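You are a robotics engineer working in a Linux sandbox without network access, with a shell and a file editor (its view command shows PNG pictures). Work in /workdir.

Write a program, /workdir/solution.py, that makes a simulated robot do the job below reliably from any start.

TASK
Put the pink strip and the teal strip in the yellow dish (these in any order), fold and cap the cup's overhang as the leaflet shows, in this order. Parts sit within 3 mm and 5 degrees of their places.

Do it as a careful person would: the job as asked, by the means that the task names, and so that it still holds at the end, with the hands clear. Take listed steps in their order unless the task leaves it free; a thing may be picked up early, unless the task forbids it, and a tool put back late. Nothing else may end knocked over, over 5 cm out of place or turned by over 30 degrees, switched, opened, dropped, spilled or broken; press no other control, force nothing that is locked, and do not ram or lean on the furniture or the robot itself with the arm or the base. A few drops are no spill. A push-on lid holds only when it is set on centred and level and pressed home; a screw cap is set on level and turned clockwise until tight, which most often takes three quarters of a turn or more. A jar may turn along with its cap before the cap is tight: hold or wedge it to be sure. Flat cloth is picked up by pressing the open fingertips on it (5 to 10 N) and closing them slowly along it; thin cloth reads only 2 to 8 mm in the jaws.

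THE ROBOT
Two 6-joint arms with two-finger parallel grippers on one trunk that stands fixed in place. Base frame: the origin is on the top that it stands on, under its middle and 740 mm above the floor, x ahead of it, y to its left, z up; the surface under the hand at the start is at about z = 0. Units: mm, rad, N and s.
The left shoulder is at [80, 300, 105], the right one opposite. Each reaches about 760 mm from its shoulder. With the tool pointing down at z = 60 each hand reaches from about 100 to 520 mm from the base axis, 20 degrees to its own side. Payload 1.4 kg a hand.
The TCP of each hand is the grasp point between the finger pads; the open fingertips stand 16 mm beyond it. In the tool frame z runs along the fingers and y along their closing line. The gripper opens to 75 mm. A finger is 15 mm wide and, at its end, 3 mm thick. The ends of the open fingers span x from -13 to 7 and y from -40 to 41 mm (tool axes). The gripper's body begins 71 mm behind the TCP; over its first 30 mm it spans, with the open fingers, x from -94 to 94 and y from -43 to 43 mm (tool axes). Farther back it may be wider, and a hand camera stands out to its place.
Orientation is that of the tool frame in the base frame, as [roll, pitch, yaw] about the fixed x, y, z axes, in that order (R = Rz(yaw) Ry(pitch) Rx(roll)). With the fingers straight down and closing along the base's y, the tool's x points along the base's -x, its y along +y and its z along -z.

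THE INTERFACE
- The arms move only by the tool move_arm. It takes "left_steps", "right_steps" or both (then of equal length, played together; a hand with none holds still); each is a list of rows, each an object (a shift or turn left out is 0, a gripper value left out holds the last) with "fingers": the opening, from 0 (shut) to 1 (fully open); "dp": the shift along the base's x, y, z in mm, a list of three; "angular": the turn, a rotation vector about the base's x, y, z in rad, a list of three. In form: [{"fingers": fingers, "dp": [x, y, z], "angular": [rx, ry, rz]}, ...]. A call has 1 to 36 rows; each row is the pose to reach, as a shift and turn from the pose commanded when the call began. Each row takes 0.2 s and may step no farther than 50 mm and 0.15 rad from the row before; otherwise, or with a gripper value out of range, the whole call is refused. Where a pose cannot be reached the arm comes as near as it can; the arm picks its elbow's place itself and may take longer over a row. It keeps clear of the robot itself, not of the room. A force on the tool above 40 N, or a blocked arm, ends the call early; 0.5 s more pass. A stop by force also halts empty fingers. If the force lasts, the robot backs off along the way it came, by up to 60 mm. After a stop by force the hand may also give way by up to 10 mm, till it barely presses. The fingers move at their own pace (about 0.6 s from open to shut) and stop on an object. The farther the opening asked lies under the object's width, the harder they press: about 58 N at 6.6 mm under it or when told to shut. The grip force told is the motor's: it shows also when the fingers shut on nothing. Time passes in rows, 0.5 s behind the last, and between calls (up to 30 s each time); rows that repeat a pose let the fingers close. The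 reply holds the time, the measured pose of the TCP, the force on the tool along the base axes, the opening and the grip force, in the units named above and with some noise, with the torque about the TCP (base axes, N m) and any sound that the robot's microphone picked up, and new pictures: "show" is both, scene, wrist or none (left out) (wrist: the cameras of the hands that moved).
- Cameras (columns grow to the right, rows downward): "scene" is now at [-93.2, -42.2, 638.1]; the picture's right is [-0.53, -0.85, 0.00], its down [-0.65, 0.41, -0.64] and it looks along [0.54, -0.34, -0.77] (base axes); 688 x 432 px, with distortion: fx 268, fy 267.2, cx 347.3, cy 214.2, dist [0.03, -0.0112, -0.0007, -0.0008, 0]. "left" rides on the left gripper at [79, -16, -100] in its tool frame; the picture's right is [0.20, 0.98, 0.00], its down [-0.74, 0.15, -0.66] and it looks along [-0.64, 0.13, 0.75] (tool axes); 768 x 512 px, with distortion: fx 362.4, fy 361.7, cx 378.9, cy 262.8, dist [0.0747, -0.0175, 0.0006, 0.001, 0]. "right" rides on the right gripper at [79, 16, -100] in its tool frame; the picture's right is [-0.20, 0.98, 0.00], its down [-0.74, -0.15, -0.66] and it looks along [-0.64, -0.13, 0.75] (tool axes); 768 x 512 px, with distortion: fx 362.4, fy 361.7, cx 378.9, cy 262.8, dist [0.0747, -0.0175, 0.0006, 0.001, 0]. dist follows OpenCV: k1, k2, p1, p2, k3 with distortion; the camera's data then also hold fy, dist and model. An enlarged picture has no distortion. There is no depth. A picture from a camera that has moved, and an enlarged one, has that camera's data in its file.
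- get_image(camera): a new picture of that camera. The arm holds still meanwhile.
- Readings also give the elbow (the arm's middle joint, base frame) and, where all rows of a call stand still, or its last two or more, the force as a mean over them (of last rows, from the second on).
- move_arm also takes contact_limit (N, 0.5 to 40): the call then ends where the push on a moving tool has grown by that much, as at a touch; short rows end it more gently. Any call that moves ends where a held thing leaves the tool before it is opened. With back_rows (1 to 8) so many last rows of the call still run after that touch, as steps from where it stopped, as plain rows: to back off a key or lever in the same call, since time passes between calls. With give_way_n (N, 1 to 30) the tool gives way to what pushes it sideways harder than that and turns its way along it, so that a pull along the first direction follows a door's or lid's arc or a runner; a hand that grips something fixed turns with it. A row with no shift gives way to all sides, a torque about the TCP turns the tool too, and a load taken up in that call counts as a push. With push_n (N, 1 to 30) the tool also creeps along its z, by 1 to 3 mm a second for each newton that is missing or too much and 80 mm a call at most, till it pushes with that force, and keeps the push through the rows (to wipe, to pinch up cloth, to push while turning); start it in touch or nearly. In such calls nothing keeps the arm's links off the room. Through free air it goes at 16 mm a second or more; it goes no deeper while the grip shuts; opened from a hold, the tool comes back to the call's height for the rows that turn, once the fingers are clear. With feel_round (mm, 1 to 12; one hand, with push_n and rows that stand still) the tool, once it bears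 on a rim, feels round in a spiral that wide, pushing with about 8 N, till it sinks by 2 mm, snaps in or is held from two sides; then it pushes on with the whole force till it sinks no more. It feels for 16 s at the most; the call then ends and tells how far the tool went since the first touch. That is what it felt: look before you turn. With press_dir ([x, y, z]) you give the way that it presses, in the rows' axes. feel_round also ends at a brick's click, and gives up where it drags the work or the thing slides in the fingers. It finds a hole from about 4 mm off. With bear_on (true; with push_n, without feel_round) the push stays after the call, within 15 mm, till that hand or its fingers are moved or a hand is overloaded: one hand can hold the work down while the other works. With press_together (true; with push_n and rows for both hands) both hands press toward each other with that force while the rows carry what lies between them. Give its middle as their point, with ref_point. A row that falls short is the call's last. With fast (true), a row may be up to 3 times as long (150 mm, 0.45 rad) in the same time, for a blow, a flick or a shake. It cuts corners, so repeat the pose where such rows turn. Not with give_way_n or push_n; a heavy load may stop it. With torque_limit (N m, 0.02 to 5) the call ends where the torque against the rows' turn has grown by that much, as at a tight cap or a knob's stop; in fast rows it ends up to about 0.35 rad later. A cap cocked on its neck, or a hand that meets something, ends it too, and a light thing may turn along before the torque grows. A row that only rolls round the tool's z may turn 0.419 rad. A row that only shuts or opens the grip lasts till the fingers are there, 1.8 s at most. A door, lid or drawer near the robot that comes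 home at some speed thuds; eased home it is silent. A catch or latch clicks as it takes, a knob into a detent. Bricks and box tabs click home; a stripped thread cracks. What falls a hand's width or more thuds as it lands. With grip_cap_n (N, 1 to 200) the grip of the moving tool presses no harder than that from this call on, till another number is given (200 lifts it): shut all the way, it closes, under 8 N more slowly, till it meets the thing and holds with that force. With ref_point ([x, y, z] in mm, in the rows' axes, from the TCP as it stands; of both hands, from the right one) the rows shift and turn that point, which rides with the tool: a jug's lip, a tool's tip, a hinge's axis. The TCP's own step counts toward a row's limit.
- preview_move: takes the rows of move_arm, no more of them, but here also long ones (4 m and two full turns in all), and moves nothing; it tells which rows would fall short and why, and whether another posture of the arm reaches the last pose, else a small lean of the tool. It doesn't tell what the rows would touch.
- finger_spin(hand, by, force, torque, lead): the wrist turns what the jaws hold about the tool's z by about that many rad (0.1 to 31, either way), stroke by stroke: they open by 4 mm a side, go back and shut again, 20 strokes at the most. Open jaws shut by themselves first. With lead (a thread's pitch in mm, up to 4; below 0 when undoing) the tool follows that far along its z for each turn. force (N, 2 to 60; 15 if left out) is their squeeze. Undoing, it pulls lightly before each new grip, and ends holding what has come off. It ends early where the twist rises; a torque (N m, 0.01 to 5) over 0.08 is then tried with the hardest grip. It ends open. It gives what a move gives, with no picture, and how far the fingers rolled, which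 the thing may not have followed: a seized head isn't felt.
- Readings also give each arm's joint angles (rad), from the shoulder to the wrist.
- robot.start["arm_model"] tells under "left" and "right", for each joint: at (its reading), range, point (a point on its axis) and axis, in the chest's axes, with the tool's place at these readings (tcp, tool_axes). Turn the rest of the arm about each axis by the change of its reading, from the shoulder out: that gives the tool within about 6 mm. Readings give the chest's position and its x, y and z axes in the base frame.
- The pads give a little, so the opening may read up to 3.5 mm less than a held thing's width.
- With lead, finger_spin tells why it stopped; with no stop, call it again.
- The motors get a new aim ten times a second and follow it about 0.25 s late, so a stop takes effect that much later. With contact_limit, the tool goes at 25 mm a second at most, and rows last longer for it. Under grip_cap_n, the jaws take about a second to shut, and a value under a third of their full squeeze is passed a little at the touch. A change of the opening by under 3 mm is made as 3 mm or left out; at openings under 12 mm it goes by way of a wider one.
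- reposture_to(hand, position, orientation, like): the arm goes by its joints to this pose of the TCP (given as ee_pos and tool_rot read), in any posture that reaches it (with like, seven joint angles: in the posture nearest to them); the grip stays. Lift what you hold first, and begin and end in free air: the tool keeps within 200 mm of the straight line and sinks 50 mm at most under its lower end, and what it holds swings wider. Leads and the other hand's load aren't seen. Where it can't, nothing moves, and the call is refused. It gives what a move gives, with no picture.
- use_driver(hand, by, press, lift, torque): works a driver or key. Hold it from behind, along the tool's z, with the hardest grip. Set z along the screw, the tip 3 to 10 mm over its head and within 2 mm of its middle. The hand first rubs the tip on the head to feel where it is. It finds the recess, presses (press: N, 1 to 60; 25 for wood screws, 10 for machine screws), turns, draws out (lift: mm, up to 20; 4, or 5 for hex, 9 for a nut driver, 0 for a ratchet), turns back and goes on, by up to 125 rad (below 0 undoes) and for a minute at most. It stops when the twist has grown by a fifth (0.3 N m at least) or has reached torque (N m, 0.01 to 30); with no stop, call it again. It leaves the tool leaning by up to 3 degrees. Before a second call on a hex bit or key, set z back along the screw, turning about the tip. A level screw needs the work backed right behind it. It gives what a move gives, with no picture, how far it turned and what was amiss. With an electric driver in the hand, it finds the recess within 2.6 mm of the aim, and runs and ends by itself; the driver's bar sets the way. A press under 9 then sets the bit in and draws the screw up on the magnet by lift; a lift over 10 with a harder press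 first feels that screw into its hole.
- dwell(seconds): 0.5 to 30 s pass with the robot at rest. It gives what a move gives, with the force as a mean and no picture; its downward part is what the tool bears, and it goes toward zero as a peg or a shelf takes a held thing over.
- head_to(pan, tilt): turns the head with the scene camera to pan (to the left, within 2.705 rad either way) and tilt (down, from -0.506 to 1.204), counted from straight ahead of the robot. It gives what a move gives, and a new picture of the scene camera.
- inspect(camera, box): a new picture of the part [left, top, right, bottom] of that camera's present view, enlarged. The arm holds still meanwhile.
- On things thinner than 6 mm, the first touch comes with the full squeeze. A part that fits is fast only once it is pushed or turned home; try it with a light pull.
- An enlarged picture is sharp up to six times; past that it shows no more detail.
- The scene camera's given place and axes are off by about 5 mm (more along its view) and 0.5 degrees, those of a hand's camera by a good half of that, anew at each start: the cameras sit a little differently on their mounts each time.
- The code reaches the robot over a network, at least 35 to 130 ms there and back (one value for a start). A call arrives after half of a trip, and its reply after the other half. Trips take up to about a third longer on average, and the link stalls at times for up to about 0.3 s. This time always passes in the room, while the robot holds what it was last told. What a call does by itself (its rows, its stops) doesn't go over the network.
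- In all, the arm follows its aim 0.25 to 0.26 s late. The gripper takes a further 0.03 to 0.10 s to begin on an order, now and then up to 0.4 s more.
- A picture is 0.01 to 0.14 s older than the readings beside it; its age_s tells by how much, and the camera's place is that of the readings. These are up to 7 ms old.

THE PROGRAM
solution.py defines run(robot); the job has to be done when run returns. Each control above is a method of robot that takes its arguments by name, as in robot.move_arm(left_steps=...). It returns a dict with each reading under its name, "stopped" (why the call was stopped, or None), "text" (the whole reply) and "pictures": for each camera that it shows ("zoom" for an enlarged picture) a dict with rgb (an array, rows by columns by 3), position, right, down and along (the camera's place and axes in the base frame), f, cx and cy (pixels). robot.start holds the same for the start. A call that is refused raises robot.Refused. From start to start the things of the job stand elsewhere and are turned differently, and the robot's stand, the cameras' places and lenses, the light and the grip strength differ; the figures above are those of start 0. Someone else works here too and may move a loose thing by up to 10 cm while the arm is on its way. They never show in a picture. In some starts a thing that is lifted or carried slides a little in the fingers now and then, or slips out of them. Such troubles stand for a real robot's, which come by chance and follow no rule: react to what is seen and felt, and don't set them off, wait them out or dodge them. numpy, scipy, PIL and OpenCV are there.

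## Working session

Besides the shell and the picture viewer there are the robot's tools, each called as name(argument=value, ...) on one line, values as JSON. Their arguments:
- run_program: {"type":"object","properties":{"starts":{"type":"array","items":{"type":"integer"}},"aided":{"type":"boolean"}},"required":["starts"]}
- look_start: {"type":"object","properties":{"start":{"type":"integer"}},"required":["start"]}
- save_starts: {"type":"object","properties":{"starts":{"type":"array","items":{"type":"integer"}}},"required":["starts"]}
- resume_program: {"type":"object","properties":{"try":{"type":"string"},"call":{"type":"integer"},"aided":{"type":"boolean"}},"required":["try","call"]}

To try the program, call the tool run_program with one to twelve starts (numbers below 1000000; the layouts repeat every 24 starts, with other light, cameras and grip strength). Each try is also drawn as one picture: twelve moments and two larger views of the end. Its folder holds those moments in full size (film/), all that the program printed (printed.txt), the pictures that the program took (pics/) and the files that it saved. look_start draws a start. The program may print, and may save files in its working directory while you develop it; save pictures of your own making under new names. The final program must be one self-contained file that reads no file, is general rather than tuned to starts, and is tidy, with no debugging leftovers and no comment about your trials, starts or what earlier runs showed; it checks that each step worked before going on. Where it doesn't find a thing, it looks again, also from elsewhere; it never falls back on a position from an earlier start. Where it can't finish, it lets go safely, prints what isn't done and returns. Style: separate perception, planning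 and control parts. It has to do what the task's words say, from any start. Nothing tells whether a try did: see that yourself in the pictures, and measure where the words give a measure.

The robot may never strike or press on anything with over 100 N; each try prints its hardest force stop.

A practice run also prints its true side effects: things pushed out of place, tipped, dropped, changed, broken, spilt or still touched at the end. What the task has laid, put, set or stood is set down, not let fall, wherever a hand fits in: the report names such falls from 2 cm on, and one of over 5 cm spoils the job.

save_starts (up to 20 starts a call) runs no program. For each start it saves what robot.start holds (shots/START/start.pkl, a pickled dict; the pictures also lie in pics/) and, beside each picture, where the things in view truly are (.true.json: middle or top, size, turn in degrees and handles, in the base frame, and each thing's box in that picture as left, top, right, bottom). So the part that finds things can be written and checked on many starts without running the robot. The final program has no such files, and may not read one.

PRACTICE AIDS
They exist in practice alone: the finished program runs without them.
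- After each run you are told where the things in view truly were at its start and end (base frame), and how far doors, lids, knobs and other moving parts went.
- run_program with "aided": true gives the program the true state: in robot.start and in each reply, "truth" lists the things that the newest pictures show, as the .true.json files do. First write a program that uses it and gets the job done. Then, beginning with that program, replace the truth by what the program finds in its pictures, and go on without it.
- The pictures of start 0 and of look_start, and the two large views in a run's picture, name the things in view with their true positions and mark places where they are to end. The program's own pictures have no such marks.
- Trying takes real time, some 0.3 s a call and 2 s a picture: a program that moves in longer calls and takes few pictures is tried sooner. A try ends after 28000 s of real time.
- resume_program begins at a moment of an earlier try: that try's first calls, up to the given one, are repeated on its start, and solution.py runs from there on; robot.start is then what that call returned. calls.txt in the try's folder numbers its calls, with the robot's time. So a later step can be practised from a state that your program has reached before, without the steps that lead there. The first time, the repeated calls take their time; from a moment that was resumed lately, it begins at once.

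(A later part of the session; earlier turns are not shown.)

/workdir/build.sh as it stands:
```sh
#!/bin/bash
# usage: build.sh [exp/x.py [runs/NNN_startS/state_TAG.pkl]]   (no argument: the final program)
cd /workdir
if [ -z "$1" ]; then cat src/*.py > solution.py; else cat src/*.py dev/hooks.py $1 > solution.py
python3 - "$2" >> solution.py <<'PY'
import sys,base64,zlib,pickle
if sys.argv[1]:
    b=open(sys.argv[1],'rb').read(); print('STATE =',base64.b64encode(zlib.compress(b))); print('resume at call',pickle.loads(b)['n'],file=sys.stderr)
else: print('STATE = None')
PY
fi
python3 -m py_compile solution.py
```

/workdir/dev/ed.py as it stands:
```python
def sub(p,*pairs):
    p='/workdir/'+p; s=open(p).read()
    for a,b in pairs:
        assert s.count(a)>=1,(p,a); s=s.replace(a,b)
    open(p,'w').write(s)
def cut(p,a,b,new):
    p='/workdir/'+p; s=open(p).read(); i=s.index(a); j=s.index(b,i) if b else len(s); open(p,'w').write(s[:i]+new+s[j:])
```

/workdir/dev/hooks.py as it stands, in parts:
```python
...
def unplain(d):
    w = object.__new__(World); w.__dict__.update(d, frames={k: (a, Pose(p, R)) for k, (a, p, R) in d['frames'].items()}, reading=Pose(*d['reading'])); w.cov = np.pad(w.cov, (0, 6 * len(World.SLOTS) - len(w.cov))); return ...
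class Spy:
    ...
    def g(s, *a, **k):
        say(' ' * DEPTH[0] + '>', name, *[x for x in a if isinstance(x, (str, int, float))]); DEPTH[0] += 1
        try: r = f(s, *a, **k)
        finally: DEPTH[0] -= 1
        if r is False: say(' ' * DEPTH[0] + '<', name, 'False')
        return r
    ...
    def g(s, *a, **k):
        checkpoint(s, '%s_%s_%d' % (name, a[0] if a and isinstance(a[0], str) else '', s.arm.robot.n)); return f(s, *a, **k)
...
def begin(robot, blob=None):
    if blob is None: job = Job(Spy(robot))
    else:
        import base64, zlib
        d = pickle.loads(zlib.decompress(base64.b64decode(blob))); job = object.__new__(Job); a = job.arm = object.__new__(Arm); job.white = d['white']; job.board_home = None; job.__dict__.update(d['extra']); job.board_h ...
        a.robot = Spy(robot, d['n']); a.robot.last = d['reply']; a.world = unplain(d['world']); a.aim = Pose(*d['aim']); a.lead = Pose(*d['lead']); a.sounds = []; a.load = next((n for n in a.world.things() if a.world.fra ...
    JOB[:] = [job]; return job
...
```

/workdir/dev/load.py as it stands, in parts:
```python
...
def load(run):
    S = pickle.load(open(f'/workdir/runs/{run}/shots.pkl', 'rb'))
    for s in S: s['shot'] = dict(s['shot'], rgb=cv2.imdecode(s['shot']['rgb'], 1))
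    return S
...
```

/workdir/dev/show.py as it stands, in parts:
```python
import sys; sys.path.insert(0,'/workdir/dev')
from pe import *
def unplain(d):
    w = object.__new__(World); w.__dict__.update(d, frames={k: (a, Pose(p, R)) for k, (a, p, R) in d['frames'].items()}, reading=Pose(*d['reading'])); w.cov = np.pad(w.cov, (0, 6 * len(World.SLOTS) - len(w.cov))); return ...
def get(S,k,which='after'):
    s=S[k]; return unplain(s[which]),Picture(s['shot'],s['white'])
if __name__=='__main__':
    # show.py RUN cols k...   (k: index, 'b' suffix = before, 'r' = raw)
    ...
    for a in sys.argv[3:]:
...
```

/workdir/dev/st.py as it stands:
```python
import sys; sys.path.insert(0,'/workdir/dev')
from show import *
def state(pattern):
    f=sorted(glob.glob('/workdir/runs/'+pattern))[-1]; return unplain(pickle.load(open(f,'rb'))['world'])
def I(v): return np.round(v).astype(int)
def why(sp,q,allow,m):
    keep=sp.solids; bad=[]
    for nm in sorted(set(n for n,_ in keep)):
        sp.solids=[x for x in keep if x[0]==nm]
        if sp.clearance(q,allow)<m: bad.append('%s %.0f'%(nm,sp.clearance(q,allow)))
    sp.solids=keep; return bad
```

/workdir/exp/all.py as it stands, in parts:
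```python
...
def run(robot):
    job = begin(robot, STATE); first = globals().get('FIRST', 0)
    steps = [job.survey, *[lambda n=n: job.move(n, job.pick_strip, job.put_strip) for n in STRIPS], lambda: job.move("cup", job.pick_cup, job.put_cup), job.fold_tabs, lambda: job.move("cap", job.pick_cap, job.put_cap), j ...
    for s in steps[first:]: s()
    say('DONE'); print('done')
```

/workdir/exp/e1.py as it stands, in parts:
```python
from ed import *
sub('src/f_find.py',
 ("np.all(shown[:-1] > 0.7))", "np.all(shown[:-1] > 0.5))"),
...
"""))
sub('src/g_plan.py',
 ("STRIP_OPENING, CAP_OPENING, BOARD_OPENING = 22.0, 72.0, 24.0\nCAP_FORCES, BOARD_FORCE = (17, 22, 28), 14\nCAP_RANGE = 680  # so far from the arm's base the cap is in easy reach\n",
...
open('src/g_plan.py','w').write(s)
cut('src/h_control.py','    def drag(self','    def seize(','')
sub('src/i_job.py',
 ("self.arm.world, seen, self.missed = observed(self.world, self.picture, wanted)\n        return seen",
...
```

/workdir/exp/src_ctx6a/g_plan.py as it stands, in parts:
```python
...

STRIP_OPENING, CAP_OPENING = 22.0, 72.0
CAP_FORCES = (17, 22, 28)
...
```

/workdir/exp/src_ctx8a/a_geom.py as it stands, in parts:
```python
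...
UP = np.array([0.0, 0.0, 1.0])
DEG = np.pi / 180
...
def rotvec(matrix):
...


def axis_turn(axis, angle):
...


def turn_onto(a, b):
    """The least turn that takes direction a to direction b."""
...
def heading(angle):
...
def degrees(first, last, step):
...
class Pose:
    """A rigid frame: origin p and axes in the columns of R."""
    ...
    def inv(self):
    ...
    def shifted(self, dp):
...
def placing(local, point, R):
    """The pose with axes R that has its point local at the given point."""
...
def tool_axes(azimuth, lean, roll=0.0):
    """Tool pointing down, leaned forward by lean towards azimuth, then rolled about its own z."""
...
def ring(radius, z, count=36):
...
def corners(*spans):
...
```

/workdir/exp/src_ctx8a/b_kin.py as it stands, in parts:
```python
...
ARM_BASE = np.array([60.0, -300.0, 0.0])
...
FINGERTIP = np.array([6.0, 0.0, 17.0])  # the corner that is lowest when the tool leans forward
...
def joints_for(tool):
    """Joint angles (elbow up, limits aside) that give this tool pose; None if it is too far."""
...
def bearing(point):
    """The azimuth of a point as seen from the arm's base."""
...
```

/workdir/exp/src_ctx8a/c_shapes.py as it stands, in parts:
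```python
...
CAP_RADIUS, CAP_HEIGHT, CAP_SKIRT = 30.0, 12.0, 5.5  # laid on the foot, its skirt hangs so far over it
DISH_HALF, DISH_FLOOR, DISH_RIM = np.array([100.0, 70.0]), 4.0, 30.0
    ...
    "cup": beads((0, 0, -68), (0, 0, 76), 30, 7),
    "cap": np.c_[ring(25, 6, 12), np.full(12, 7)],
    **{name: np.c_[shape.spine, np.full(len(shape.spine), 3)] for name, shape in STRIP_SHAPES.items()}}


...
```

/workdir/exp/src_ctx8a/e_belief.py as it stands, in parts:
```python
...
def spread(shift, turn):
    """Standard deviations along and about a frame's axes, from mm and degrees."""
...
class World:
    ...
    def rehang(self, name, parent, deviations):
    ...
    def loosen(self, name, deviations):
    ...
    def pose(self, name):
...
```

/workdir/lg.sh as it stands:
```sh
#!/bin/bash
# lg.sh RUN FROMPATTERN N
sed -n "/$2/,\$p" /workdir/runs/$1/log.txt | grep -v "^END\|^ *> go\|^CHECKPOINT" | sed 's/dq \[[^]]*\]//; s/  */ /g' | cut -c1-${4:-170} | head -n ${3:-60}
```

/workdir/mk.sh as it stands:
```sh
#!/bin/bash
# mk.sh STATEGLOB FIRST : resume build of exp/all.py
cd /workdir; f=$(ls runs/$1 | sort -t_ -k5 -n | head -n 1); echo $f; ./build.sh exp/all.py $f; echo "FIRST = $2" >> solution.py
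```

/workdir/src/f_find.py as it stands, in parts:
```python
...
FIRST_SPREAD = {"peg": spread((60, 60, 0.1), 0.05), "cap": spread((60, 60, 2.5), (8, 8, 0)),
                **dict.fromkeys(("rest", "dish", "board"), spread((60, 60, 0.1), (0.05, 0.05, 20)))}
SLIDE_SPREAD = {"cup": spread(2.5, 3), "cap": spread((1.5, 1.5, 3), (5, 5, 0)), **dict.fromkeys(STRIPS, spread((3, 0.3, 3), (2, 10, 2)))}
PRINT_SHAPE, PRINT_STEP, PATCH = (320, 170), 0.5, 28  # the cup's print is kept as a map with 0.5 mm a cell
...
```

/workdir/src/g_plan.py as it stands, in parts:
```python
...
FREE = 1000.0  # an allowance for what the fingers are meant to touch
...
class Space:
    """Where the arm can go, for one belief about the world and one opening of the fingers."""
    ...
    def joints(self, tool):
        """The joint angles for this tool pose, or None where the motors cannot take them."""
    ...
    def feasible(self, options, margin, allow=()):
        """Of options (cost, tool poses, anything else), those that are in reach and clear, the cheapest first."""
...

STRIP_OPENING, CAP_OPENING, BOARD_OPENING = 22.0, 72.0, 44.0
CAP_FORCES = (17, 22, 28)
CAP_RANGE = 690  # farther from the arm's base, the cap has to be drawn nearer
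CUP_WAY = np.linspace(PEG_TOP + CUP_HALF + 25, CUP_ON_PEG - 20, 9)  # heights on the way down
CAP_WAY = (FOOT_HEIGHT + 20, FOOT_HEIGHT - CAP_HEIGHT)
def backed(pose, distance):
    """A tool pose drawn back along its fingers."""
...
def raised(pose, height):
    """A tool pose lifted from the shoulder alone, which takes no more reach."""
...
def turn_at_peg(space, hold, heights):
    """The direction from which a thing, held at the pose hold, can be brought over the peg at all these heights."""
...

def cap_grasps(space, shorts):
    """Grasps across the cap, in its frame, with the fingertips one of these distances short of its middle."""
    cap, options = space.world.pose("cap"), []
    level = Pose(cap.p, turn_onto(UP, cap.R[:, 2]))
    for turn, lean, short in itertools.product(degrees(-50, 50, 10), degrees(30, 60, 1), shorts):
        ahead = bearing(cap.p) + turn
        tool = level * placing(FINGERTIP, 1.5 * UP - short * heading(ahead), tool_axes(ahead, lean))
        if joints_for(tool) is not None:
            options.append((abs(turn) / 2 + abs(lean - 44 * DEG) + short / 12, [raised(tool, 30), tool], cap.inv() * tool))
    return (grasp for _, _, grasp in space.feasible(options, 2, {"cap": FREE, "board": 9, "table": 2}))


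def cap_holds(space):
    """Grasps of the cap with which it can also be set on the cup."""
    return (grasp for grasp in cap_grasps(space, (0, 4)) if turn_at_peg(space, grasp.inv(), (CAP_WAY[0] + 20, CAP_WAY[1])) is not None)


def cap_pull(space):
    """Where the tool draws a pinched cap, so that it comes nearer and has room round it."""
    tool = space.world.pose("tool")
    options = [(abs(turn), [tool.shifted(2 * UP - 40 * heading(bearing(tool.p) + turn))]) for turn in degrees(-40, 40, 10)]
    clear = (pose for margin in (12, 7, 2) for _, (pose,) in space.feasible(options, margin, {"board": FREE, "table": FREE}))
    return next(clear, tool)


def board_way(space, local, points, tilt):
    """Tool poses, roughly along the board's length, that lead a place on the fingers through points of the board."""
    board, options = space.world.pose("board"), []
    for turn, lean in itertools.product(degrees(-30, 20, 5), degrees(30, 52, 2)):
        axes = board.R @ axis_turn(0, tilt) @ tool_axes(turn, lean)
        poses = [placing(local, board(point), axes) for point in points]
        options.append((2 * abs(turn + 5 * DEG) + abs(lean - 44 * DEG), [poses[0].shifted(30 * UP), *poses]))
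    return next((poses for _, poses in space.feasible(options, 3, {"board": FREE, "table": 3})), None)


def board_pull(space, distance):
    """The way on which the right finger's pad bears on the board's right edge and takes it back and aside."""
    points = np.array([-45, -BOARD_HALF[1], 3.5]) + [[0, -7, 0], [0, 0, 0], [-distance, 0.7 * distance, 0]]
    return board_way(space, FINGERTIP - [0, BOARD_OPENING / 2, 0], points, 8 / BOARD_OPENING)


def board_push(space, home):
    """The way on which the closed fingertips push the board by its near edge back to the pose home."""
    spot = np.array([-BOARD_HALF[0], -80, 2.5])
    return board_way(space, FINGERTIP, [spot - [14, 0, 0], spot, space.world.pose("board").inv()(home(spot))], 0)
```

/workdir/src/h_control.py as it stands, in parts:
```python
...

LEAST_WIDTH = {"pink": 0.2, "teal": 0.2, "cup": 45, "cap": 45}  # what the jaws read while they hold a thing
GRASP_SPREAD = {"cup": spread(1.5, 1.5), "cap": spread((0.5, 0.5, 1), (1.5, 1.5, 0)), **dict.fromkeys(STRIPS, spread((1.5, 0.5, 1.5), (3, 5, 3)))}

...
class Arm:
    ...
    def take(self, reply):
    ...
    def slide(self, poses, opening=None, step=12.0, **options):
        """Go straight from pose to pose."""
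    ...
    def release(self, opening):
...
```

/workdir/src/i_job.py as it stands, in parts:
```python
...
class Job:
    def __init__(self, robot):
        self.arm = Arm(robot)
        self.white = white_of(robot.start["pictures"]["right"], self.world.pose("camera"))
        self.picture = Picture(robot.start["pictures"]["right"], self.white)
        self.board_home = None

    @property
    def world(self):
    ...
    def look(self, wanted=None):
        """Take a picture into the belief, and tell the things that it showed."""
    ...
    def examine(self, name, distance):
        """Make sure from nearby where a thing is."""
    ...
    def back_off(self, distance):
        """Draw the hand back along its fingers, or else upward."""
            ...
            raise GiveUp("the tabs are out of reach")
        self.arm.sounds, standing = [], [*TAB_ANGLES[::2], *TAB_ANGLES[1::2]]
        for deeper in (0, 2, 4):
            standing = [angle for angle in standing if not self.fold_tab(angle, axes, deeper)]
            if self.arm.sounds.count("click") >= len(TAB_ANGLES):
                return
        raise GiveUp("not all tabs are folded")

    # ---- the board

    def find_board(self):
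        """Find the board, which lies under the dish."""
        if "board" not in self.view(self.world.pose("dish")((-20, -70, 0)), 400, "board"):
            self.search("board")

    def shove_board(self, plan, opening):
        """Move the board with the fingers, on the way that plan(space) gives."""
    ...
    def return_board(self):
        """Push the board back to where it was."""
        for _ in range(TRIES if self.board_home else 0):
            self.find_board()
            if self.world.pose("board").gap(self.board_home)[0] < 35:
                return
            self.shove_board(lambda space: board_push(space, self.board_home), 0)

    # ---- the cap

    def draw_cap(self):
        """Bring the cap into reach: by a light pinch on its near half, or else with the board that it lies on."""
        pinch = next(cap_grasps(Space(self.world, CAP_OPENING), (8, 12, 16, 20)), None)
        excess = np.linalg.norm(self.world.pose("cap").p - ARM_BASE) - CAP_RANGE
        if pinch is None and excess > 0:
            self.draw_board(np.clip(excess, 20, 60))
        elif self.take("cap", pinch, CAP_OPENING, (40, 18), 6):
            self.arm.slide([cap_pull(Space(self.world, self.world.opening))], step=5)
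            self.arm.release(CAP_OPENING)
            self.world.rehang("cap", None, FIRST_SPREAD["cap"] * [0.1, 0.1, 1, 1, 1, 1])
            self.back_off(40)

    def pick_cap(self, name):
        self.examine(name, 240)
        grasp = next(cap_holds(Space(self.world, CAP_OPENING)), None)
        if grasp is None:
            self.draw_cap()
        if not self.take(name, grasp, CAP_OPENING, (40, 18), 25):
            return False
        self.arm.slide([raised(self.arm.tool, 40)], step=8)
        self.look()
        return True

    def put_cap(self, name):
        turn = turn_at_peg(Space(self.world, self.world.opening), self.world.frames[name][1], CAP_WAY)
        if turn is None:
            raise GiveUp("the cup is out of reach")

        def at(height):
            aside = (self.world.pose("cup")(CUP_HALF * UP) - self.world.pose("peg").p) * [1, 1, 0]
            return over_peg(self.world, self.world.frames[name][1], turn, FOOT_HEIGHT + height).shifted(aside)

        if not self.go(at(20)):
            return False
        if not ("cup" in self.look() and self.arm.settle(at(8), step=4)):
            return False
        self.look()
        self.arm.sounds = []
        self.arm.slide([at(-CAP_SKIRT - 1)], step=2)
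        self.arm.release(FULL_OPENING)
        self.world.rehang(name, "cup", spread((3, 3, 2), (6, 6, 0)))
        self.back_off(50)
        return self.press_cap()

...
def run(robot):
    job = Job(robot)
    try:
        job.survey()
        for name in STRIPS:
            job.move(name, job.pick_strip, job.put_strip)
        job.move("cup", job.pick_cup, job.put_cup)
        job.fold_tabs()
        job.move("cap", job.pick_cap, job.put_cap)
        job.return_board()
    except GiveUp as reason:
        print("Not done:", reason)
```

```bash
cd /workdir; export PYTHONPATH=$PYTHONPATH:dev
cat > exp/e2.py <<'E'
from ed import *
sub('src/c_shapes.py',
 ('''    "cap": np.c_[ring(25, 6, 12), np.full(12, 7)],
''','''    "cap": np.c_[ring(25, 6, 12), np.full(12, 7)],
    "dish": np.c_[corners((-85, -40, 0, 40, 85), (-55, 0, 55), (15,)), np.full(15, 17)],
'''))
sub('src/h_control.py',
 ('"cup": 45, "cap": 45}','"dish": 0.8, "cup": 45, "cap": 45}'),
 ('GRASP_SPREAD = {"cup": spread(1.5, 1.5), ','GRASP_SPREAD = {"cup": spread(1.5, 1.5), "dish": spread(1.5, 2), '))
sub('src/f_find.py',
 ('SLIDE_SPREAD = {"cup": spread(2.5, 3), ','SLIDE_SPREAD = {"cup": spread(2.5, 3), "dish": spread(3, 4), '))
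sub('src/g_plan.py',
 ("STRIP_OPENING, CAP_OPENING, BOARD_OPENING = 22.0, 72.0, 44.0","STRIP_OPENING, CAP_OPENING = 22.0, 72.0"),
 ("CAP_RANGE = 690  # farther from the arm's base, the cap has to be drawn nearer","CAP_RANGE = 665  # so far from the arm's base the cap is in easy reach"))
cut('src/g_plan.py','def cap_grasps',None,'''def cap_holds(space):
    """Grasps across the cap, in its frame, with which it can also be set on the cup."""
    cap, options = space.world.pose("cap"), []
    level = Pose(cap.p, turn_onto(UP, cap.R[:, 2]))
    for turn, lean in itertools.product(degrees(-50, 50, 10), degrees(20, 60, 2)):
        tool = level * placing(FINGERTIP, (0, 0, 1.5), tool_axes(bearing(cap.p) + turn, lean))
        if joints_for(tool) is not None:
            options.append((abs(turn) / 2 + abs(lean - 44 * DEG), [raised(tool, 30), tool], cap.inv() * tool))
    for _, _, grasp in space.feasible(options, 2, {"cap": FREE, "board": 9, "table": 2}):
        if turn_at_peg(space, grasp.inv(), (CAP_WAY[0] + 20, CAP_WAY[1])) is not None:
            yield grasp


def rake_way(space, grasp):
    """Tool poses that lay the tilted dish's underside on the cap's far rim and draw the cap into reach; None if there are none."""
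    cap, options = space.world.pose("cap"), []
    distance = np.clip(np.linalg.norm(cap.p - ARM_BASE) - CAP_RANGE, 25, 100)
    along = space.world.pose("dish").R[:, 0]
    for turn, tilt in itertools.product(degrees(-20, 20, 10), degrees(8, 20, 2)):
        ahead = np.arctan2(along[1], along[0]) + turn
        rim = cap.p + CAP_RADIUS * heading(ahead) + CAP_HEIGHT * UP
        tool = placing(RAKE_SPOT, rim, axis_turn(2, ahead) @ axis_turn(1, tilt)) * grasp
        steps = (25 * UP, -8 * UP, -8 * UP - distance * along, 25 * UP - distance * along)
        options.append((abs(turn) - 4 * tilt, [tool.shifted(step) for step in steps]))
    return next((way for _, way in space.feasible(options, 8, dict.fromkeys(("cap", "dish", "board", "table"), FREE))), None)


def dish_holds(space):
    """Grasps of the dish's right wall, in its frame, with which it can be used as a rake."""
    dish, options = space.world.pose("dish"), []
    for x, lean in itertools.product((-66, -56), degrees(40, 60, 2)):
        grasp = placing(FINGERTIP, (x, 1.2 - DISH_HALF[1], 14), tool_axes(0, lean))
        options.append((x / 100 - lean, [backed(dish * grasp, 45), dish * grasp, (dish * grasp).shifted(30 * UP)], grasp))
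    return (grasp for _, _, grasp in space.feasible(options, 3, {"dish": FREE}) if rake_way(space, grasp))
''')
sub('src/g_plan.py',("CUP_WAY = np","RAKE_SPOT = np.array([78.0, -40.0, 0.0])  # the spot on the dish's underside that takes the cap along\nCUP_WAY = np"))
cut('src/i_job.py','    # ---- the board','    def put_cap','''    # ---- the cap

    def rake_cap(self):
        """Draw the cap nearer with the dish, which reaches farther than the fingers, and put the dish back."""
        self.examine("dish", 330)
        grasp = next(dish_holds(Space(self.world, STRIP_OPENING)), None)
        if not self.take("dish", grasp, STRIP_OPENING, (45, 20), 200):
            return
        home = self.arm.tool
        way = rake_way(Space(self.world, self.world.opening), self.world.frames["dish"][1].inv())
        if way:
            self.arm.slide([home.shifted(25 * UP), way[0]], step=10)
            self.arm.slide(way[1:], step=4)
            self.arm.slide([home.shifted(25 * UP)], step=10)
            self.arm.slide([home], step=4)
            self.world.loosen("cap", FIRST_SPREAD["cap"])
        self.arm.release(STRIP_OPENING)
        self.world.rehang("dish", None, FIRST_SPREAD["dish"] / 5)
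        self.back_off(45)

    def pick_cap(self, name):
        self.examine(name, 240)
        grasp = next(cap_holds(Space(self.world, CAP_OPENING)), None)
        if grasp is None:
            self.rake_cap()
        if not self.take(name, grasp, CAP_OPENING, (40, 18), 25):
            return False
        self.arm.slide([raised(self.arm.tool, 40)], step=8)
        self.look()
        return True

''')
sub('src/i_job.py',("        job.return_board()\n",""),("        self.board_home = None\n",""))
sub('exp/all.py',(", job.return_board]","]"))
E
python3 exp/e2.py; cat > exp/t_rake.py <<'E'
from st import *
import time
for run in ('035_start8','035_start9','035_start20','035_start17','035_start3'):
    S=load(run); n0=min(int(f.split('_')[-1][:-4]) for f in glob.glob('/workdir/runs/%s/state_pick_cap*'%run))
    k=[k for k in range(len(S)) if S[k]['n']>n0 and 'after' in S[k]][0]; w,_=get(S,k); t0=time.time()
    sp=Space(w,22); g=next(dish_holds(sp),None)
    if g is None: print(run,None); continue
    way=rake_way(sp,g); d=way[1]*g.inv()
    print(run,'tip',I(g(FINGERTIP)),'lean',I(np.arccos(-g.R[2,2])/DEG),'tilt',I(np.arccos(d.R[2,2])/DEG),'yaw',I(np.arctan2(d.R[1,0],d.R[0,0])/DEG),'home',I(rotvec(w.pose('dish').R)[2]/DEG),sp.joints(way[0]).round(2),'%.1fs'%(time.time()-t0))
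E
python3 exp/t_rake.py
```

```text
035_start8 None
035_start9 None
035_start20 None
035_start17 None
035_start3 tip [-66 -69  14] lean 46 tilt 8 yaw -23 home -23 [0.1 1.  0.6 1.  1.9 0.4] 0.0s
```

```bash
cd /workdir; export PYTHONPATH=$PYTHONPATH:dev; cat > exp/t_rake2.py <<'E'
from st import *
for run in ('035_start8','035_start20'):
    S=load(run); n0=min(int(f.split('_')[-1][:-4]) for f in glob.glob('/workdir/runs/%s/state_pick_cap*'%run))
    k=[k for k in range(len(S)) if S[k]['n']>n0 and 'after' in S[k]][0]; w,_=get(S,k)
    sp=Space(w,22); dish=w.pose('dish'); cap=w.pose('cap'); print(run,I(dish.p),I(cap.p))
    for lean in (44,48,52,56,60):
        grasp = placing(FINGERTIP, (-66, 1.2 - DISH_HALF[1], 14), tool_axes(0, lean*DEG)); q=sp.joints(dish*grasp)
        res=[]
        for tilt in (8,12,16,20):
            ahead=rotvec(dish.R)[2]; rim = cap.p + CAP_RADIUS * heading(ahead) + CAP_HEIGHT * UP
            tool = placing(RAKE_SPOT, rim, axis_turn(2, ahead) @ axis_turn(1, tilt*DEG)) * grasp
            res.append([next(b for b in range(0,150,2) if sp.joints(tool.shifted(h*UP-b*heading(ahead))) is not None) for h in (25,0)])
        print(lean,q is not None and why(sp,q,{'dish':FREE},3),'lacks',res)
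E
python3 exp/t_rake2.py
```

```text
035_start8 [ 767 -129    8] [ 801 -256    7]
44 [] lacks [[28, 18], [56, 44], [84, 72], [114, 100]]
48 ['cup -4'] lacks [[8, 0], [36, 24], [64, 52], [94, 80]]
52 ['cup -14'] lacks [[0, 0], [16, 6], [44, 32], [74, 60]]
56 ['cup -17', 'peg -6'] lacks [[0, 0], [0, 0], [24, 12], [52, 40]]
60 ['board -5', 'cup -13', 'peg -16', 'table 2'] lacks [[0, 0], [0, 0], [4, 0], [32, 20]]
035_start20 [ 784 -144    8] [ 814 -274    7]
44 False lacks [[44, 34], [72, 60], [100, 88], [130, 116]]
48 [] lacks [[24, 14], [52, 40], [80, 68], [110, 96]]
52 ['peg 3'] lacks [[4, 0], [30, 20], [60, 48], [90, 76]]
56 ['peg -7'] lacks [[0, 0], [10, 0], [38, 28], [68, 56]]
60 ['board -5', 'peg -16', 'table 2'] lacks [[0, 0], [0, 0], [18, 8], [48, 36]]
```

```bash
cd /workdir; export PYTHONPATH=$PYTHONPATH:dev; python3 - <<'E'
from ed import *
sub('src/g_plan.py',("[78.0, -40.0, 0.0]","[85.0, -40.0, 0.0]"),("itertools.product((-66, -56), degrees(40, 60, 2))","itertools.product((-76, -70, -64), degrees(40, 60, 2))"),("steps = (25 * UP, -8 * UP, -8 * UP - distance * along, 25 * UP - distance * along)","steps = (15 * UP, -8 * UP, -8 * UP - distance * along, 25 * UP - distance * along)"),("degrees(8, 20, 2)","degrees(6, 16, 2)"),
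("options.append((x / 100 - lean, [","options.append((x / 60 - 3 * lean, ["))
E
cat > exp/t_rake.py <<'E'
from st import *
import time
for run in ('035_start8','035_start9','035_start20','035_start17','035_start3','035_start13','035_start12'):
  for tag in ('pick_strip_pink','pick_cap'):
    fs=sorted(glob.glob('/workdir/runs/%s/state_%s*'%(run,tag)),key=lambda f:int(f.split('_')[-1][:-4]))
    if not fs: continue
    w=unplain(pickle.load(open(fs[0],'rb'))['world']); t0=time.time()
    sp=Space(w,22); g=next(dish_holds(sp),None)
    if g is None: print(run,tag,None); continue
    way=rake_way(sp,g); d=way[1]*g.inv()
    print(fs[0][14:],'tip',I(g(FINGERTIP)),'lean',I(np.arccos(-g.R[2,2])/DEG),'tilt',I(np.arccos(d.R[2,2])/DEG),'yaw',I(np.arctan2(d.R[1,0],d.R[0,0])/DEG),'home',I(rotvec(w.pose('dish').R)[2]/DEG),sp.joints(way[0]).round(2),'%.1fs'%(time.time()-t0))
E
python3 exp/t_rake.py
```

```text
035_start8 pick_strip_pink None
035_start8 pick_cap None
035_start9/state_pick_strip_pink_11.pkl tip [-64 -69  14] lean 50 tilt 6 yaw -5 home -5 [-0.   1.   0.7  0.7  1.6  0.1] 0.0s
035_start9 pick_cap None
035_start20/state_pick_strip_pink_12.pkl tip [-76 -69  14] lean 52 tilt 8 yaw -11 home -11 [0.1 1.  0.7 0.7 1.8 0.2] 0.1s
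035_start20/state_pick_cap_cap_105.pkl tip [-64 -69  14] lean 50 tilt 6 yaw -11 home -11 [0.1 1.  0.6 0.8 1.8 0.2] 0.0s
035_start17 pick_strip_pink None
035_start17 pick_cap None
035_start3/state_pick_strip_pink_11.pkl tip [-76 -69  14] lean 50 tilt 12 yaw -22 home -22 [0.1 0.9 0.8 0.9 1.9 0.4] 0.1s
035_start3/state_pick_cap_cap_105.pkl tip [-70 -69  14] lean 46 tilt 10 yaw -13 home -23 [0.1 0.9 0.8 0.9 1.7 0.2] 0.1s
035_start13/state_pick_strip_pink_9.pkl tip [-76 -69  14] lean 58 tilt 16 yaw -4 home -4 [0.  0.8 1.  0.7 1.6 0.1] 0.1s
035_start12/state_pick_strip_pink_11.pkl tip [-76 -69  14] lean 52 tilt 16 yaw 13 home 13 [-0.1  0.9  0.6  1.   1.4 -0.3] 0.1s
035_start12/state_pick_cap_cap_105.pkl tip [-76 -69  14] lean 50 tilt 14 yaw 13 home 13 [-0.1  0.9  0.7  0.9  1.4 -0.2] 0.1s
```

```bash
cd /workdir; cat > exp/c3.py <<'E'
@guarded
def run(robot):
    job = begin(robot, STATE)
    job.examine('cap', 240); job.rake_cap(); job.examine('cap', 240); job.examine('dish', 330)
E
./build.sh exp/c3.py runs/035_start20/state_pick_strip_pink_12.pkl
```

```text
resume at call 12
```

resume_program(try="035_start20", call=12, aided=true)

```text
start 20: the program ran to its end; ended at 59 s after 18 calls; force stops 0; side effects: none; picture: runs/044_start20/film.png
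truly, at the start (base frame, mm): pink strip middle [266.0, -182.0, 84.0], turned 15.0 degrees; dish top [788.0, -146.0, 12.0], turned -11.0 degrees; teal strip middle [262.0, -150.0, 82.0], turned -152.0 degrees; purple cup peg middle [523.0, -107.0, 91.0], turned 67.0 degrees; slim cup middle [259.0, -171.0, 50.0], turned -68.0 degrees; gold foot cap middle [816.0, -275.0, 14.0], turned 150.0 degrees; fifth vinyl tab middle [345.0, -147.0, 73.0], turned to -4.0 degrees (shut 90.0, open 0.0); fourth vinyl tab middle [337.0, -129.0, 73.0], turned to -4.0 degrees (shut 90.0, open 0.0); wooden cup rest middle [264.0, -169.0, 23.0], turned 22.0 degrees; leaflet middle [461.0, 144.0, 133.0], turned -10.0 degrees; small pine board middle [779.0, -191.0, 4.0], turned -11.0 degrees; yellow dish middle [788.0, -146.0, 23.0], turned -11.0 degrees
truly, at the end (base frame, mm): pink strip middle [266.0, -182.0, 84.0], turned 15.0 degrees; dish top [778.0, -148.0, 12.0], turned -12.0 degrees; teal strip middle [262.0, -150.0, 82.0], turned -152.0 degrees; purple cup peg middle [523.0, -107.0, 91.0], turned 67.0 degrees; slim cup middle [259.0, -171.0, 50.0], turned -68.0 degrees; gold foot cap middle [816.0, -275.0, 14.0], turned 150.0 degrees; yellow dish middle [778.0, -148.0, 23.0], turned -12.0 degrees; small pine board middle [779.0, -191.0, 4.0], turned -11.0 degrees; leaflet middle [461.0, 144.0, 133.0], turned -10.0 degrees; fifth vinyl tab middle [345.0, -147.0, 73.0], turned to -4.0 degrees (shut 90.0, open 0.0); fourth vinyl tab middle [337.0, -129.0, 73.0], turned to -4.0 degrees (shut 90.0, open 0.0); wooden cup rest middle [264.0, -169.0, 23.0], turned 22.0 degrees
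truly, parts that move: fifth vinyl tab turns from 90 (shut) to 0 (open) degrees: -4 at the start, -4 to -4 on the way, -4 at the end; fourth vinyl tab turns from 90 (shut) to 0 (open) degrees: -4 at the start, -4 to -4 on the way, -4 at the end
```

```bash
cd /workdir; ./lg.sh 044_start20 "examine" 80 190
```

```text
> examine cap 240
 #13 t31 r20 p [ 744.2 -298.5 108.8] w 21.8/0 F [-8. -1. -1.] off [ 1.1 -1.3 2.2] 
 pic 1 #14 cap(5.2,0.9)[-2. 2. -1.] 
> rake_cap
 > examine dish 330
 #15 t34 r10 p [ 665.7 -232.9 169.8] w 21.8/0 F [4. 0. 1.] off [-2.1 -1.4 -0.4] 
 pic 2 #16 dish(2.4,0.4)[-3. 4.] 
 > take dish 22.0 200
 > reach dish 22.0
 #17 t40 r29 p [ 657.3 -183.9 70.9] w 21.8/0 F [ 1. -1. 1.] off [-0.7 -1.3 -0.4] 
 pic 3 #18 dish(3.9,0.7)[-9. 4.] cap(4.6,1.3)[-8. 3. 0.] 
 #19 t42 r2 p [ 653.2 -185.5 67.2] w 21.8/0 F [ 2. 1. -1.] off [-1.3 -1.2 -2.1] 
 pic 4 #20 dish(2.2,0.1)[-9. 3.] cap(2.2,0.2)[-8. 2. 0.] 
 #21 t44 r6 p [ 675. -189.7 57.4] w 21.8/0 F [-7. -1. 0.] off [-0.1 0. 1.6] 
 pic 5 #22 dish(3.1,0.4)[-10. 1.] cap(3.2,0.2)[-9. 0. 1.] 
 #23 t46 r5 p [ 692.4 -195.3 43.5] w 21.8/0 F [-5. -0. 0.] off [2.4 0.4 2.8] 
 #24 t47 r2 p [ 692.1 -193.8 43.3] w 21.8/0 F [2. 1. 3.] off [4.3 1.5 4.3] 
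 #25 t48 r2 p [ 691.8 -194.8 43.4] w 21.8/0 F [-2. -1. 1.] off [5.9 1.2 5.8] 
 > back_off 45
 #26 t50 r5 p [ 657. -186.9 67. ] w 21.8/0 F [4. 2. 1.] off [-0.3 0.2 -2.8] 
 < reach False
 < take False
> examine cap 240
 #27 t56 r25 p [ 733.7 -254. 107.9] w 21.8/0 F [ 1. -0. 1.] off [-0.3 -0.1 1.5] 
 pic 6 #28 cap(1.9,0.2)[-9. 0. 1.] 
> examine dish 330
 #29 t59 r12 p [ 649.1 -110.4 176.6] w 21.8/0 F [2. 1. 0.] off [ 0.2 1.4 -2.7] 
 pic 7 #30 dish(11.4,0.8)[-11. 2.] 
```

```bash
cd /workdir && ls && wc -l src/*.py && cat src/i_job.py
```

```text
__pycache__
build.sh
dev
exp
lg.sh
mk.sh
pics
runs
shots
solution.py
src
start0
view
  123 src/a_geom.py
  106 src/b_kin.py
   88 src/c_shapes.py
  106 src/d_vision.py
  181 src/e_belief.py
  349 src/f_find.py
  292 src/g_plan.py
  145 src/h_control.py
  302 src/i_job.py
 1692 total


# ================================================================ the job

SEARCH_SPOTS = ((450, 20), (230, 25), (680, 10), (700, 22), (330, 15), (580, 0), (200, 50), (520, 30), (760, 5))  # range, bearing
TRIES = 4


class Job:
    def __init__(self, robot):
        self.arm = Arm(robot)
        self.white = white_of(robot.start["pictures"]["right"], self.world.pose("camera"))
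        self.picture = Picture(robot.start["pictures"]["right"], self.white)

    @property
    def world(self):
        return self.arm.world

    # ---- looking

    def look(self, wanted=None):
        """Take a picture into the belief, and tell the things that it showed."""
        self.picture = Picture(self.arm.shoot(), self.white)
        self.arm.world, self.seen, self.missed = observed(self.world, self.picture, wanted)
        return self.seen

    def go(self, pose, opening=None):
        """Travel to a pose, setting the fingers on the way."""
        for _ in range(3):
            if self.arm.travel(pose, Space(self.world, max(self.world.opening, opening or 0)), opening):
                return True
        return False

    def view(self, target, distance, wanted=None):
        """Look at a point from about this distance."""
        for pose in itertools.islice(Space(self.world, self.world.opening).viewpoints(target, distance), 3):
            if self.go(pose):
                return self.look(wanted)
        return set()

    def search(self, name):
        """Look over the table till a thing shows."""
        spots = [ARM_BASE + reach * heading(angle * DEG) for reach, angle in SEARCH_SPOTS]
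        if name in self.world.frames:
            spots.insert(0, self.world.pose(name).p)
        if not any(name in self.view(spot, distance, name) for distance in (440, 330) for spot in spots):
            raise GiveUp(f"the {name} is nowhere to be seen")

    def examine(self, name, distance):
        """Make sure from nearby where a thing is."""
        for attempt in range(TRIES):
            middle = self.world.pose(name)(np.vstack(PIECES[name]).mean(axis=0))
            if name in self.view(middle, distance + 25 * attempt, name):
                return
            self.search(name)
        raise GiveUp(f"the {name} cannot be made out from nearby")

    def learn_print(self):
        """With the cup's pose known, learn its print afresh, unless the last picture bore it out."""
        if "cup" not in self.seen:
            self.world.cup_print = None
            remember_print(self.world, self.picture)

    def survey(self):
        """Find how the camera sits on the hand, rise straight up, and find the things."""
        self.arm.world = observed(with_fingertips(self.world, self.picture), self.picture)[0]
        start, space = self.arm.tool, Space(self.world, FULL_OPENING)
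        for height in np.linspace(start.p[2], 290, 4)[1:]:
            poses = [Pose([*start.p[:2], height], tool_axes(0, lean)) for lean in degrees(0, 80, 5)]
            self.arm.slide([next(pose for pose in poses if space.joints(pose) is not None)], step=25)
        self.picture = Picture(self.arm.shoot(), self.white)
        self.arm.world = observed(with_fingertips(self.world, self.picture), self.picture)[0]
        self.arm.grip(STRIP_OPENING)
        for reach, angle in SEARCH_SPOTS[:3]:
            self.view(ARM_BASE + reach * heading(angle * DEG), 440)
        for name in ("peg", "rest", "dish", "cap"):
            if name not in self.world.frames:
                self.search(name)

    # ---- taking things

    def reach(self, name, grasp, opening, standoffs):
        """Bring the open fingers to a grasp (in a thing's frame), looking again at each standoff on the way in."""
        def goal(standoff):
            return backed(self.world.pose(name) * grasp, standoff)

        if not self.go(goal(standoffs[0]), opening):
            return False
        for standoff in (*standoffs, 0, 0, 0):
            expected = goal(0)
            if not self.look(name) & {name, *self.world.chain(name)[1:2]} or expected.gap(goal(0))[0] > 20:
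                break
            if self.arm.tool.gap(goal(0))[0] < 2.2:
                return True
            if not self.arm.settle(goal(standoff), 3 if standoff else 1.5, step=6):
                break
        else:
            return True
        self.back_off(standoffs[0])
        return False

    def back_off(self, distance):
        """Draw the hand back along its fingers, or else upward."""
        space, tool = Space(self.world, self.world.opening), self.arm.tool
        poses = (backed(tool, distance), backed(tool, distance / 2).shifted(distance / 2 * UP), raised(tool, distance))
        self.arm.slide([next((pose for pose in poses if space.joints(pose) is not None), poses[-1])])

    def take(self, name, grasp, opening, standoffs, squeeze):
        """Grasp a thing. If the fingers miss it, open them and draw back."""
        if grasp is None or not self.reach(name, grasp, opening, standoffs):
            return False
        if not self.arm.seize(name, grasp.p, squeeze):
            self.arm.grip(opening)
            self.back_off(standoffs[0])
        return self.arm.load is not None

    def move(self, name, pick, put):
        """Pick a thing up and put it in its place, trying each again where it fails."""
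        for _ in range(3 * TRIES):
            try:
                if (self.arm.load or pick(name)) and put(name):
                    return
            except Dropped:
                self.arm.load = None
                self.world.forget(name)
                self.look()
                raise GiveUp(f"the {name} was dropped")
        raise GiveUp(f"the {name} could not be put in its place")

    # ---- the strips

    def pick_strip(self, name):
        self.examine("rest", 270)
        self.learn_print()
        if not self.take(name, next(strip_holds(Space(self.world, STRIP_OPENING), name), None), STRIP_OPENING, (35, 14), 200):
            return False
        self.arm.slide([self.arm.tool.shifted(30 * UP)], step=8)
        self.look()
        return True

    def put_strip(self, name):
        self.examine("dish", 330)
        expected, place = self.world.pose("dish"), strip_place(Space(self.world, 14), name)
        if place is None or not self.go(raised(place, 45)):
            return False
        self.look()
        place = strip_place(Space(self.world, 14), name, place)
        if "dish" in self.missed or expected.gap(self.world.pose("dish"))[0] > 25 or place is None:
            return False
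        if not (self.arm.slide([raised(place, 40)]) and self.arm.settle(place, 3, step=6)):
            self.arm.slide([raised(place, 45)])
            return False
        self.arm.release(14)
        self.world.forget(name)
        self.arm.slide([raised(place, 70)])
        self.look()
        return True

    # ---- the cup

    def pick_cup(self, name):
        self.examine("rest", 270)
        self.learn_print()
        away = 5 * self.world.pose("cup").R[:, 2]
        if not self.take(name, next(cup_holds(Space(self.world, FULL_OPENING)), None), FULL_OPENING, (55, 25), 200):
            return False
        self.arm.slide([self.arm.tool.shifted(35 * UP + away)], step=8)
        self.look()
        return True

    def put_cup(self, name):
        space = Space(self.world, self.world.opening)
        turn = turn_at_peg(space, self.world.frames[name][1], CUP_WAY)
        if turn is None:
            raise GiveUp("the peg is out of reach")

        def at(height):
            return over_peg(self.world, self.world.frames[name][1], turn, height)

        view = next(peg_views(space, turn), None)
        if view is None or not self.go(view) or "peg" not in self.look("peg"):
            self.examine("peg", 330)
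        if not self.go(at(CUP_WAY[0])):
            return False
        self.look()
        self.arm.settle(at(CUP_WAY[0]))
        self.arm.slide([at(height) for height in CUP_WAY[1:]], contact_limit=10)
        self.look()
        cup = self.world.pose("cup")
        if cup.p[2] > CUP_ON_PEG + 25:
            self.arm.slide([at(height) for height in CUP_WAY[::-1] if height > cup.p[2]])
            return False
        self.arm.release(FULL_OPENING)
        seat = Pose(self.world.pose("peg").p + CUP_ON_PEG * UP, turn_onto(cup.R[:, 2], UP) @ cup.R)
        self.world.place("cup", "peg", self.world.pose("peg").inv() * seat, spread((1.2, 1.2, 0.2), (0.6, 0.6, 2)))
        self.back_off(70)
        self.look()
        self.learn_print()
        return True

    # ---- the tabs

    def fold_tab(self, angle, axes, deeper):
        """Push a tab over and press it flat. False if it is not heard to click."""
        clicks = self.arm.sounds.count("click")
        self.arm.slide(tab_stroke(self.world.pose("cup"), angle, axes)[:1])
        self.look()
        self.arm.slide(tab_stroke(self.world.pose("cup"), angle, axes, deeper), step=4)
        return self.arm.sounds.count("click") > clicks

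    def fold_tabs(self):
        axes = folding_axes(Space(self.world, 0))
        if axes is None or not self.go(tab_stroke(self.world.pose("cup"), 0, axes)[-1].shifted(15 * UP), 0):
            raise GiveUp("the tabs are out of reach")
        self.arm.sounds, standing = [], [*TAB_ANGLES[::2], *TAB_ANGLES[1::2]]
        for deeper in (0, 2, 4):
            standing = [angle for angle in standing if not self.fold_tab(angle, axes, deeper)]
            if self.arm.sounds.count("click") >= len(TAB_ANGLES):
                return
        raise GiveUp("not all tabs are folded")

    # ---- the cap

    def rake_cap(self):
        """Draw the cap nearer with the dish, which reaches farther than the fingers, and put the dish back."""
        self.examine("dish", 330)
        grasp = next(dish_holds(Space(self.world, STRIP_OPENING)), None)
        if not self.take("dish", grasp, STRIP_OPENING, (45, 20), 200):
            return
        home = self.arm.tool
        way = rake_way(Space(self.world, self.world.opening), self.world.frames["dish"][1].inv())
        if way:
            self.arm.slide([home.shifted(25 * UP), way[0]], step=10)
            self.arm.slide(way[1:], step=4)
            self.arm.slide([home.shifted(25 * UP)], step=10)
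            self.arm.slide([home], step=4)
            self.world.loosen("cap", FIRST_SPREAD["cap"])
        self.arm.release(STRIP_OPENING)
        self.world.rehang("dish", None, FIRST_SPREAD["dish"] / 5)
        self.back_off(45)

    def pick_cap(self, name):
        self.examine(name, 240)
        grasp = next(cap_holds(Space(self.world, CAP_OPENING)), None)
        if grasp is None:
            self.rake_cap()
        if not self.take(name, grasp, CAP_OPENING, (40, 18), 25):
            return False
        self.arm.slide([raised(self.arm.tool, 40)], step=8)
        self.look()
        return True

    def put_cap(self, name):
        turn = turn_at_peg(Space(self.world, self.world.opening), self.world.frames[name][1], CAP_WAY)
        if turn is None:
            raise GiveUp("the cup is out of reach")

        def at(height):
            aside = (self.world.pose("cup")(CUP_HALF * UP) - self.world.pose("peg").p) * [1, 1, 0]
            return over_peg(self.world, self.world.frames[name][1], turn, FOOT_HEIGHT + height).shifted(aside)

        if not self.go(at(20)):
            return False
        if not ("cup" in self.look() and self.arm.settle(at(8), step=4)):
            return False
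        self.look()
        self.arm.sounds = []
        self.arm.slide([at(-CAP_SKIRT - 1)], step=2)
        self.arm.release(FULL_OPENING)
        self.world.rehang(name, "cup", spread((3, 3, 2), (6, 6, 0)))
        self.back_off(50)
        return self.press_cap()

    def press_cap(self):
        """Press the cap home with the closed fingertips, if it lies centred and level. False unless it snaps."""
        for force in CAP_FORCES:
            pose = cap_press(Space(self.world, 0))
            if pose is None or not self.go(pose.shifted(25 * UP), 0):
                break
            if not ("cap" in self.look() and cap_seated(self.world) or "snap" in self.arm.sounds):
                break
            pose = cap_press(Space(self.world, 0)) or pose
            self.arm.slide([pose.shifted(8 * UP), pose], step=4)
            self.arm.press(pose, force)
            self.arm.slide([pose.shifted(25 * UP)])
            if "snap" in self.arm.sounds:
                self.look()
                return True
        return False


def run(robot):
    job = Job(robot)
    try:
        job.survey()
        for name in STRIPS:
            job.move(name, job.pick_strip, job.put_strip)
        job.move("cup", job.pick_cup, job.put_cup)
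        job.fold_tabs()
        job.move("cap", job.pick_cap, job.put_cap)
    except GiveUp as reason:
        print("Not done:", reason)
```

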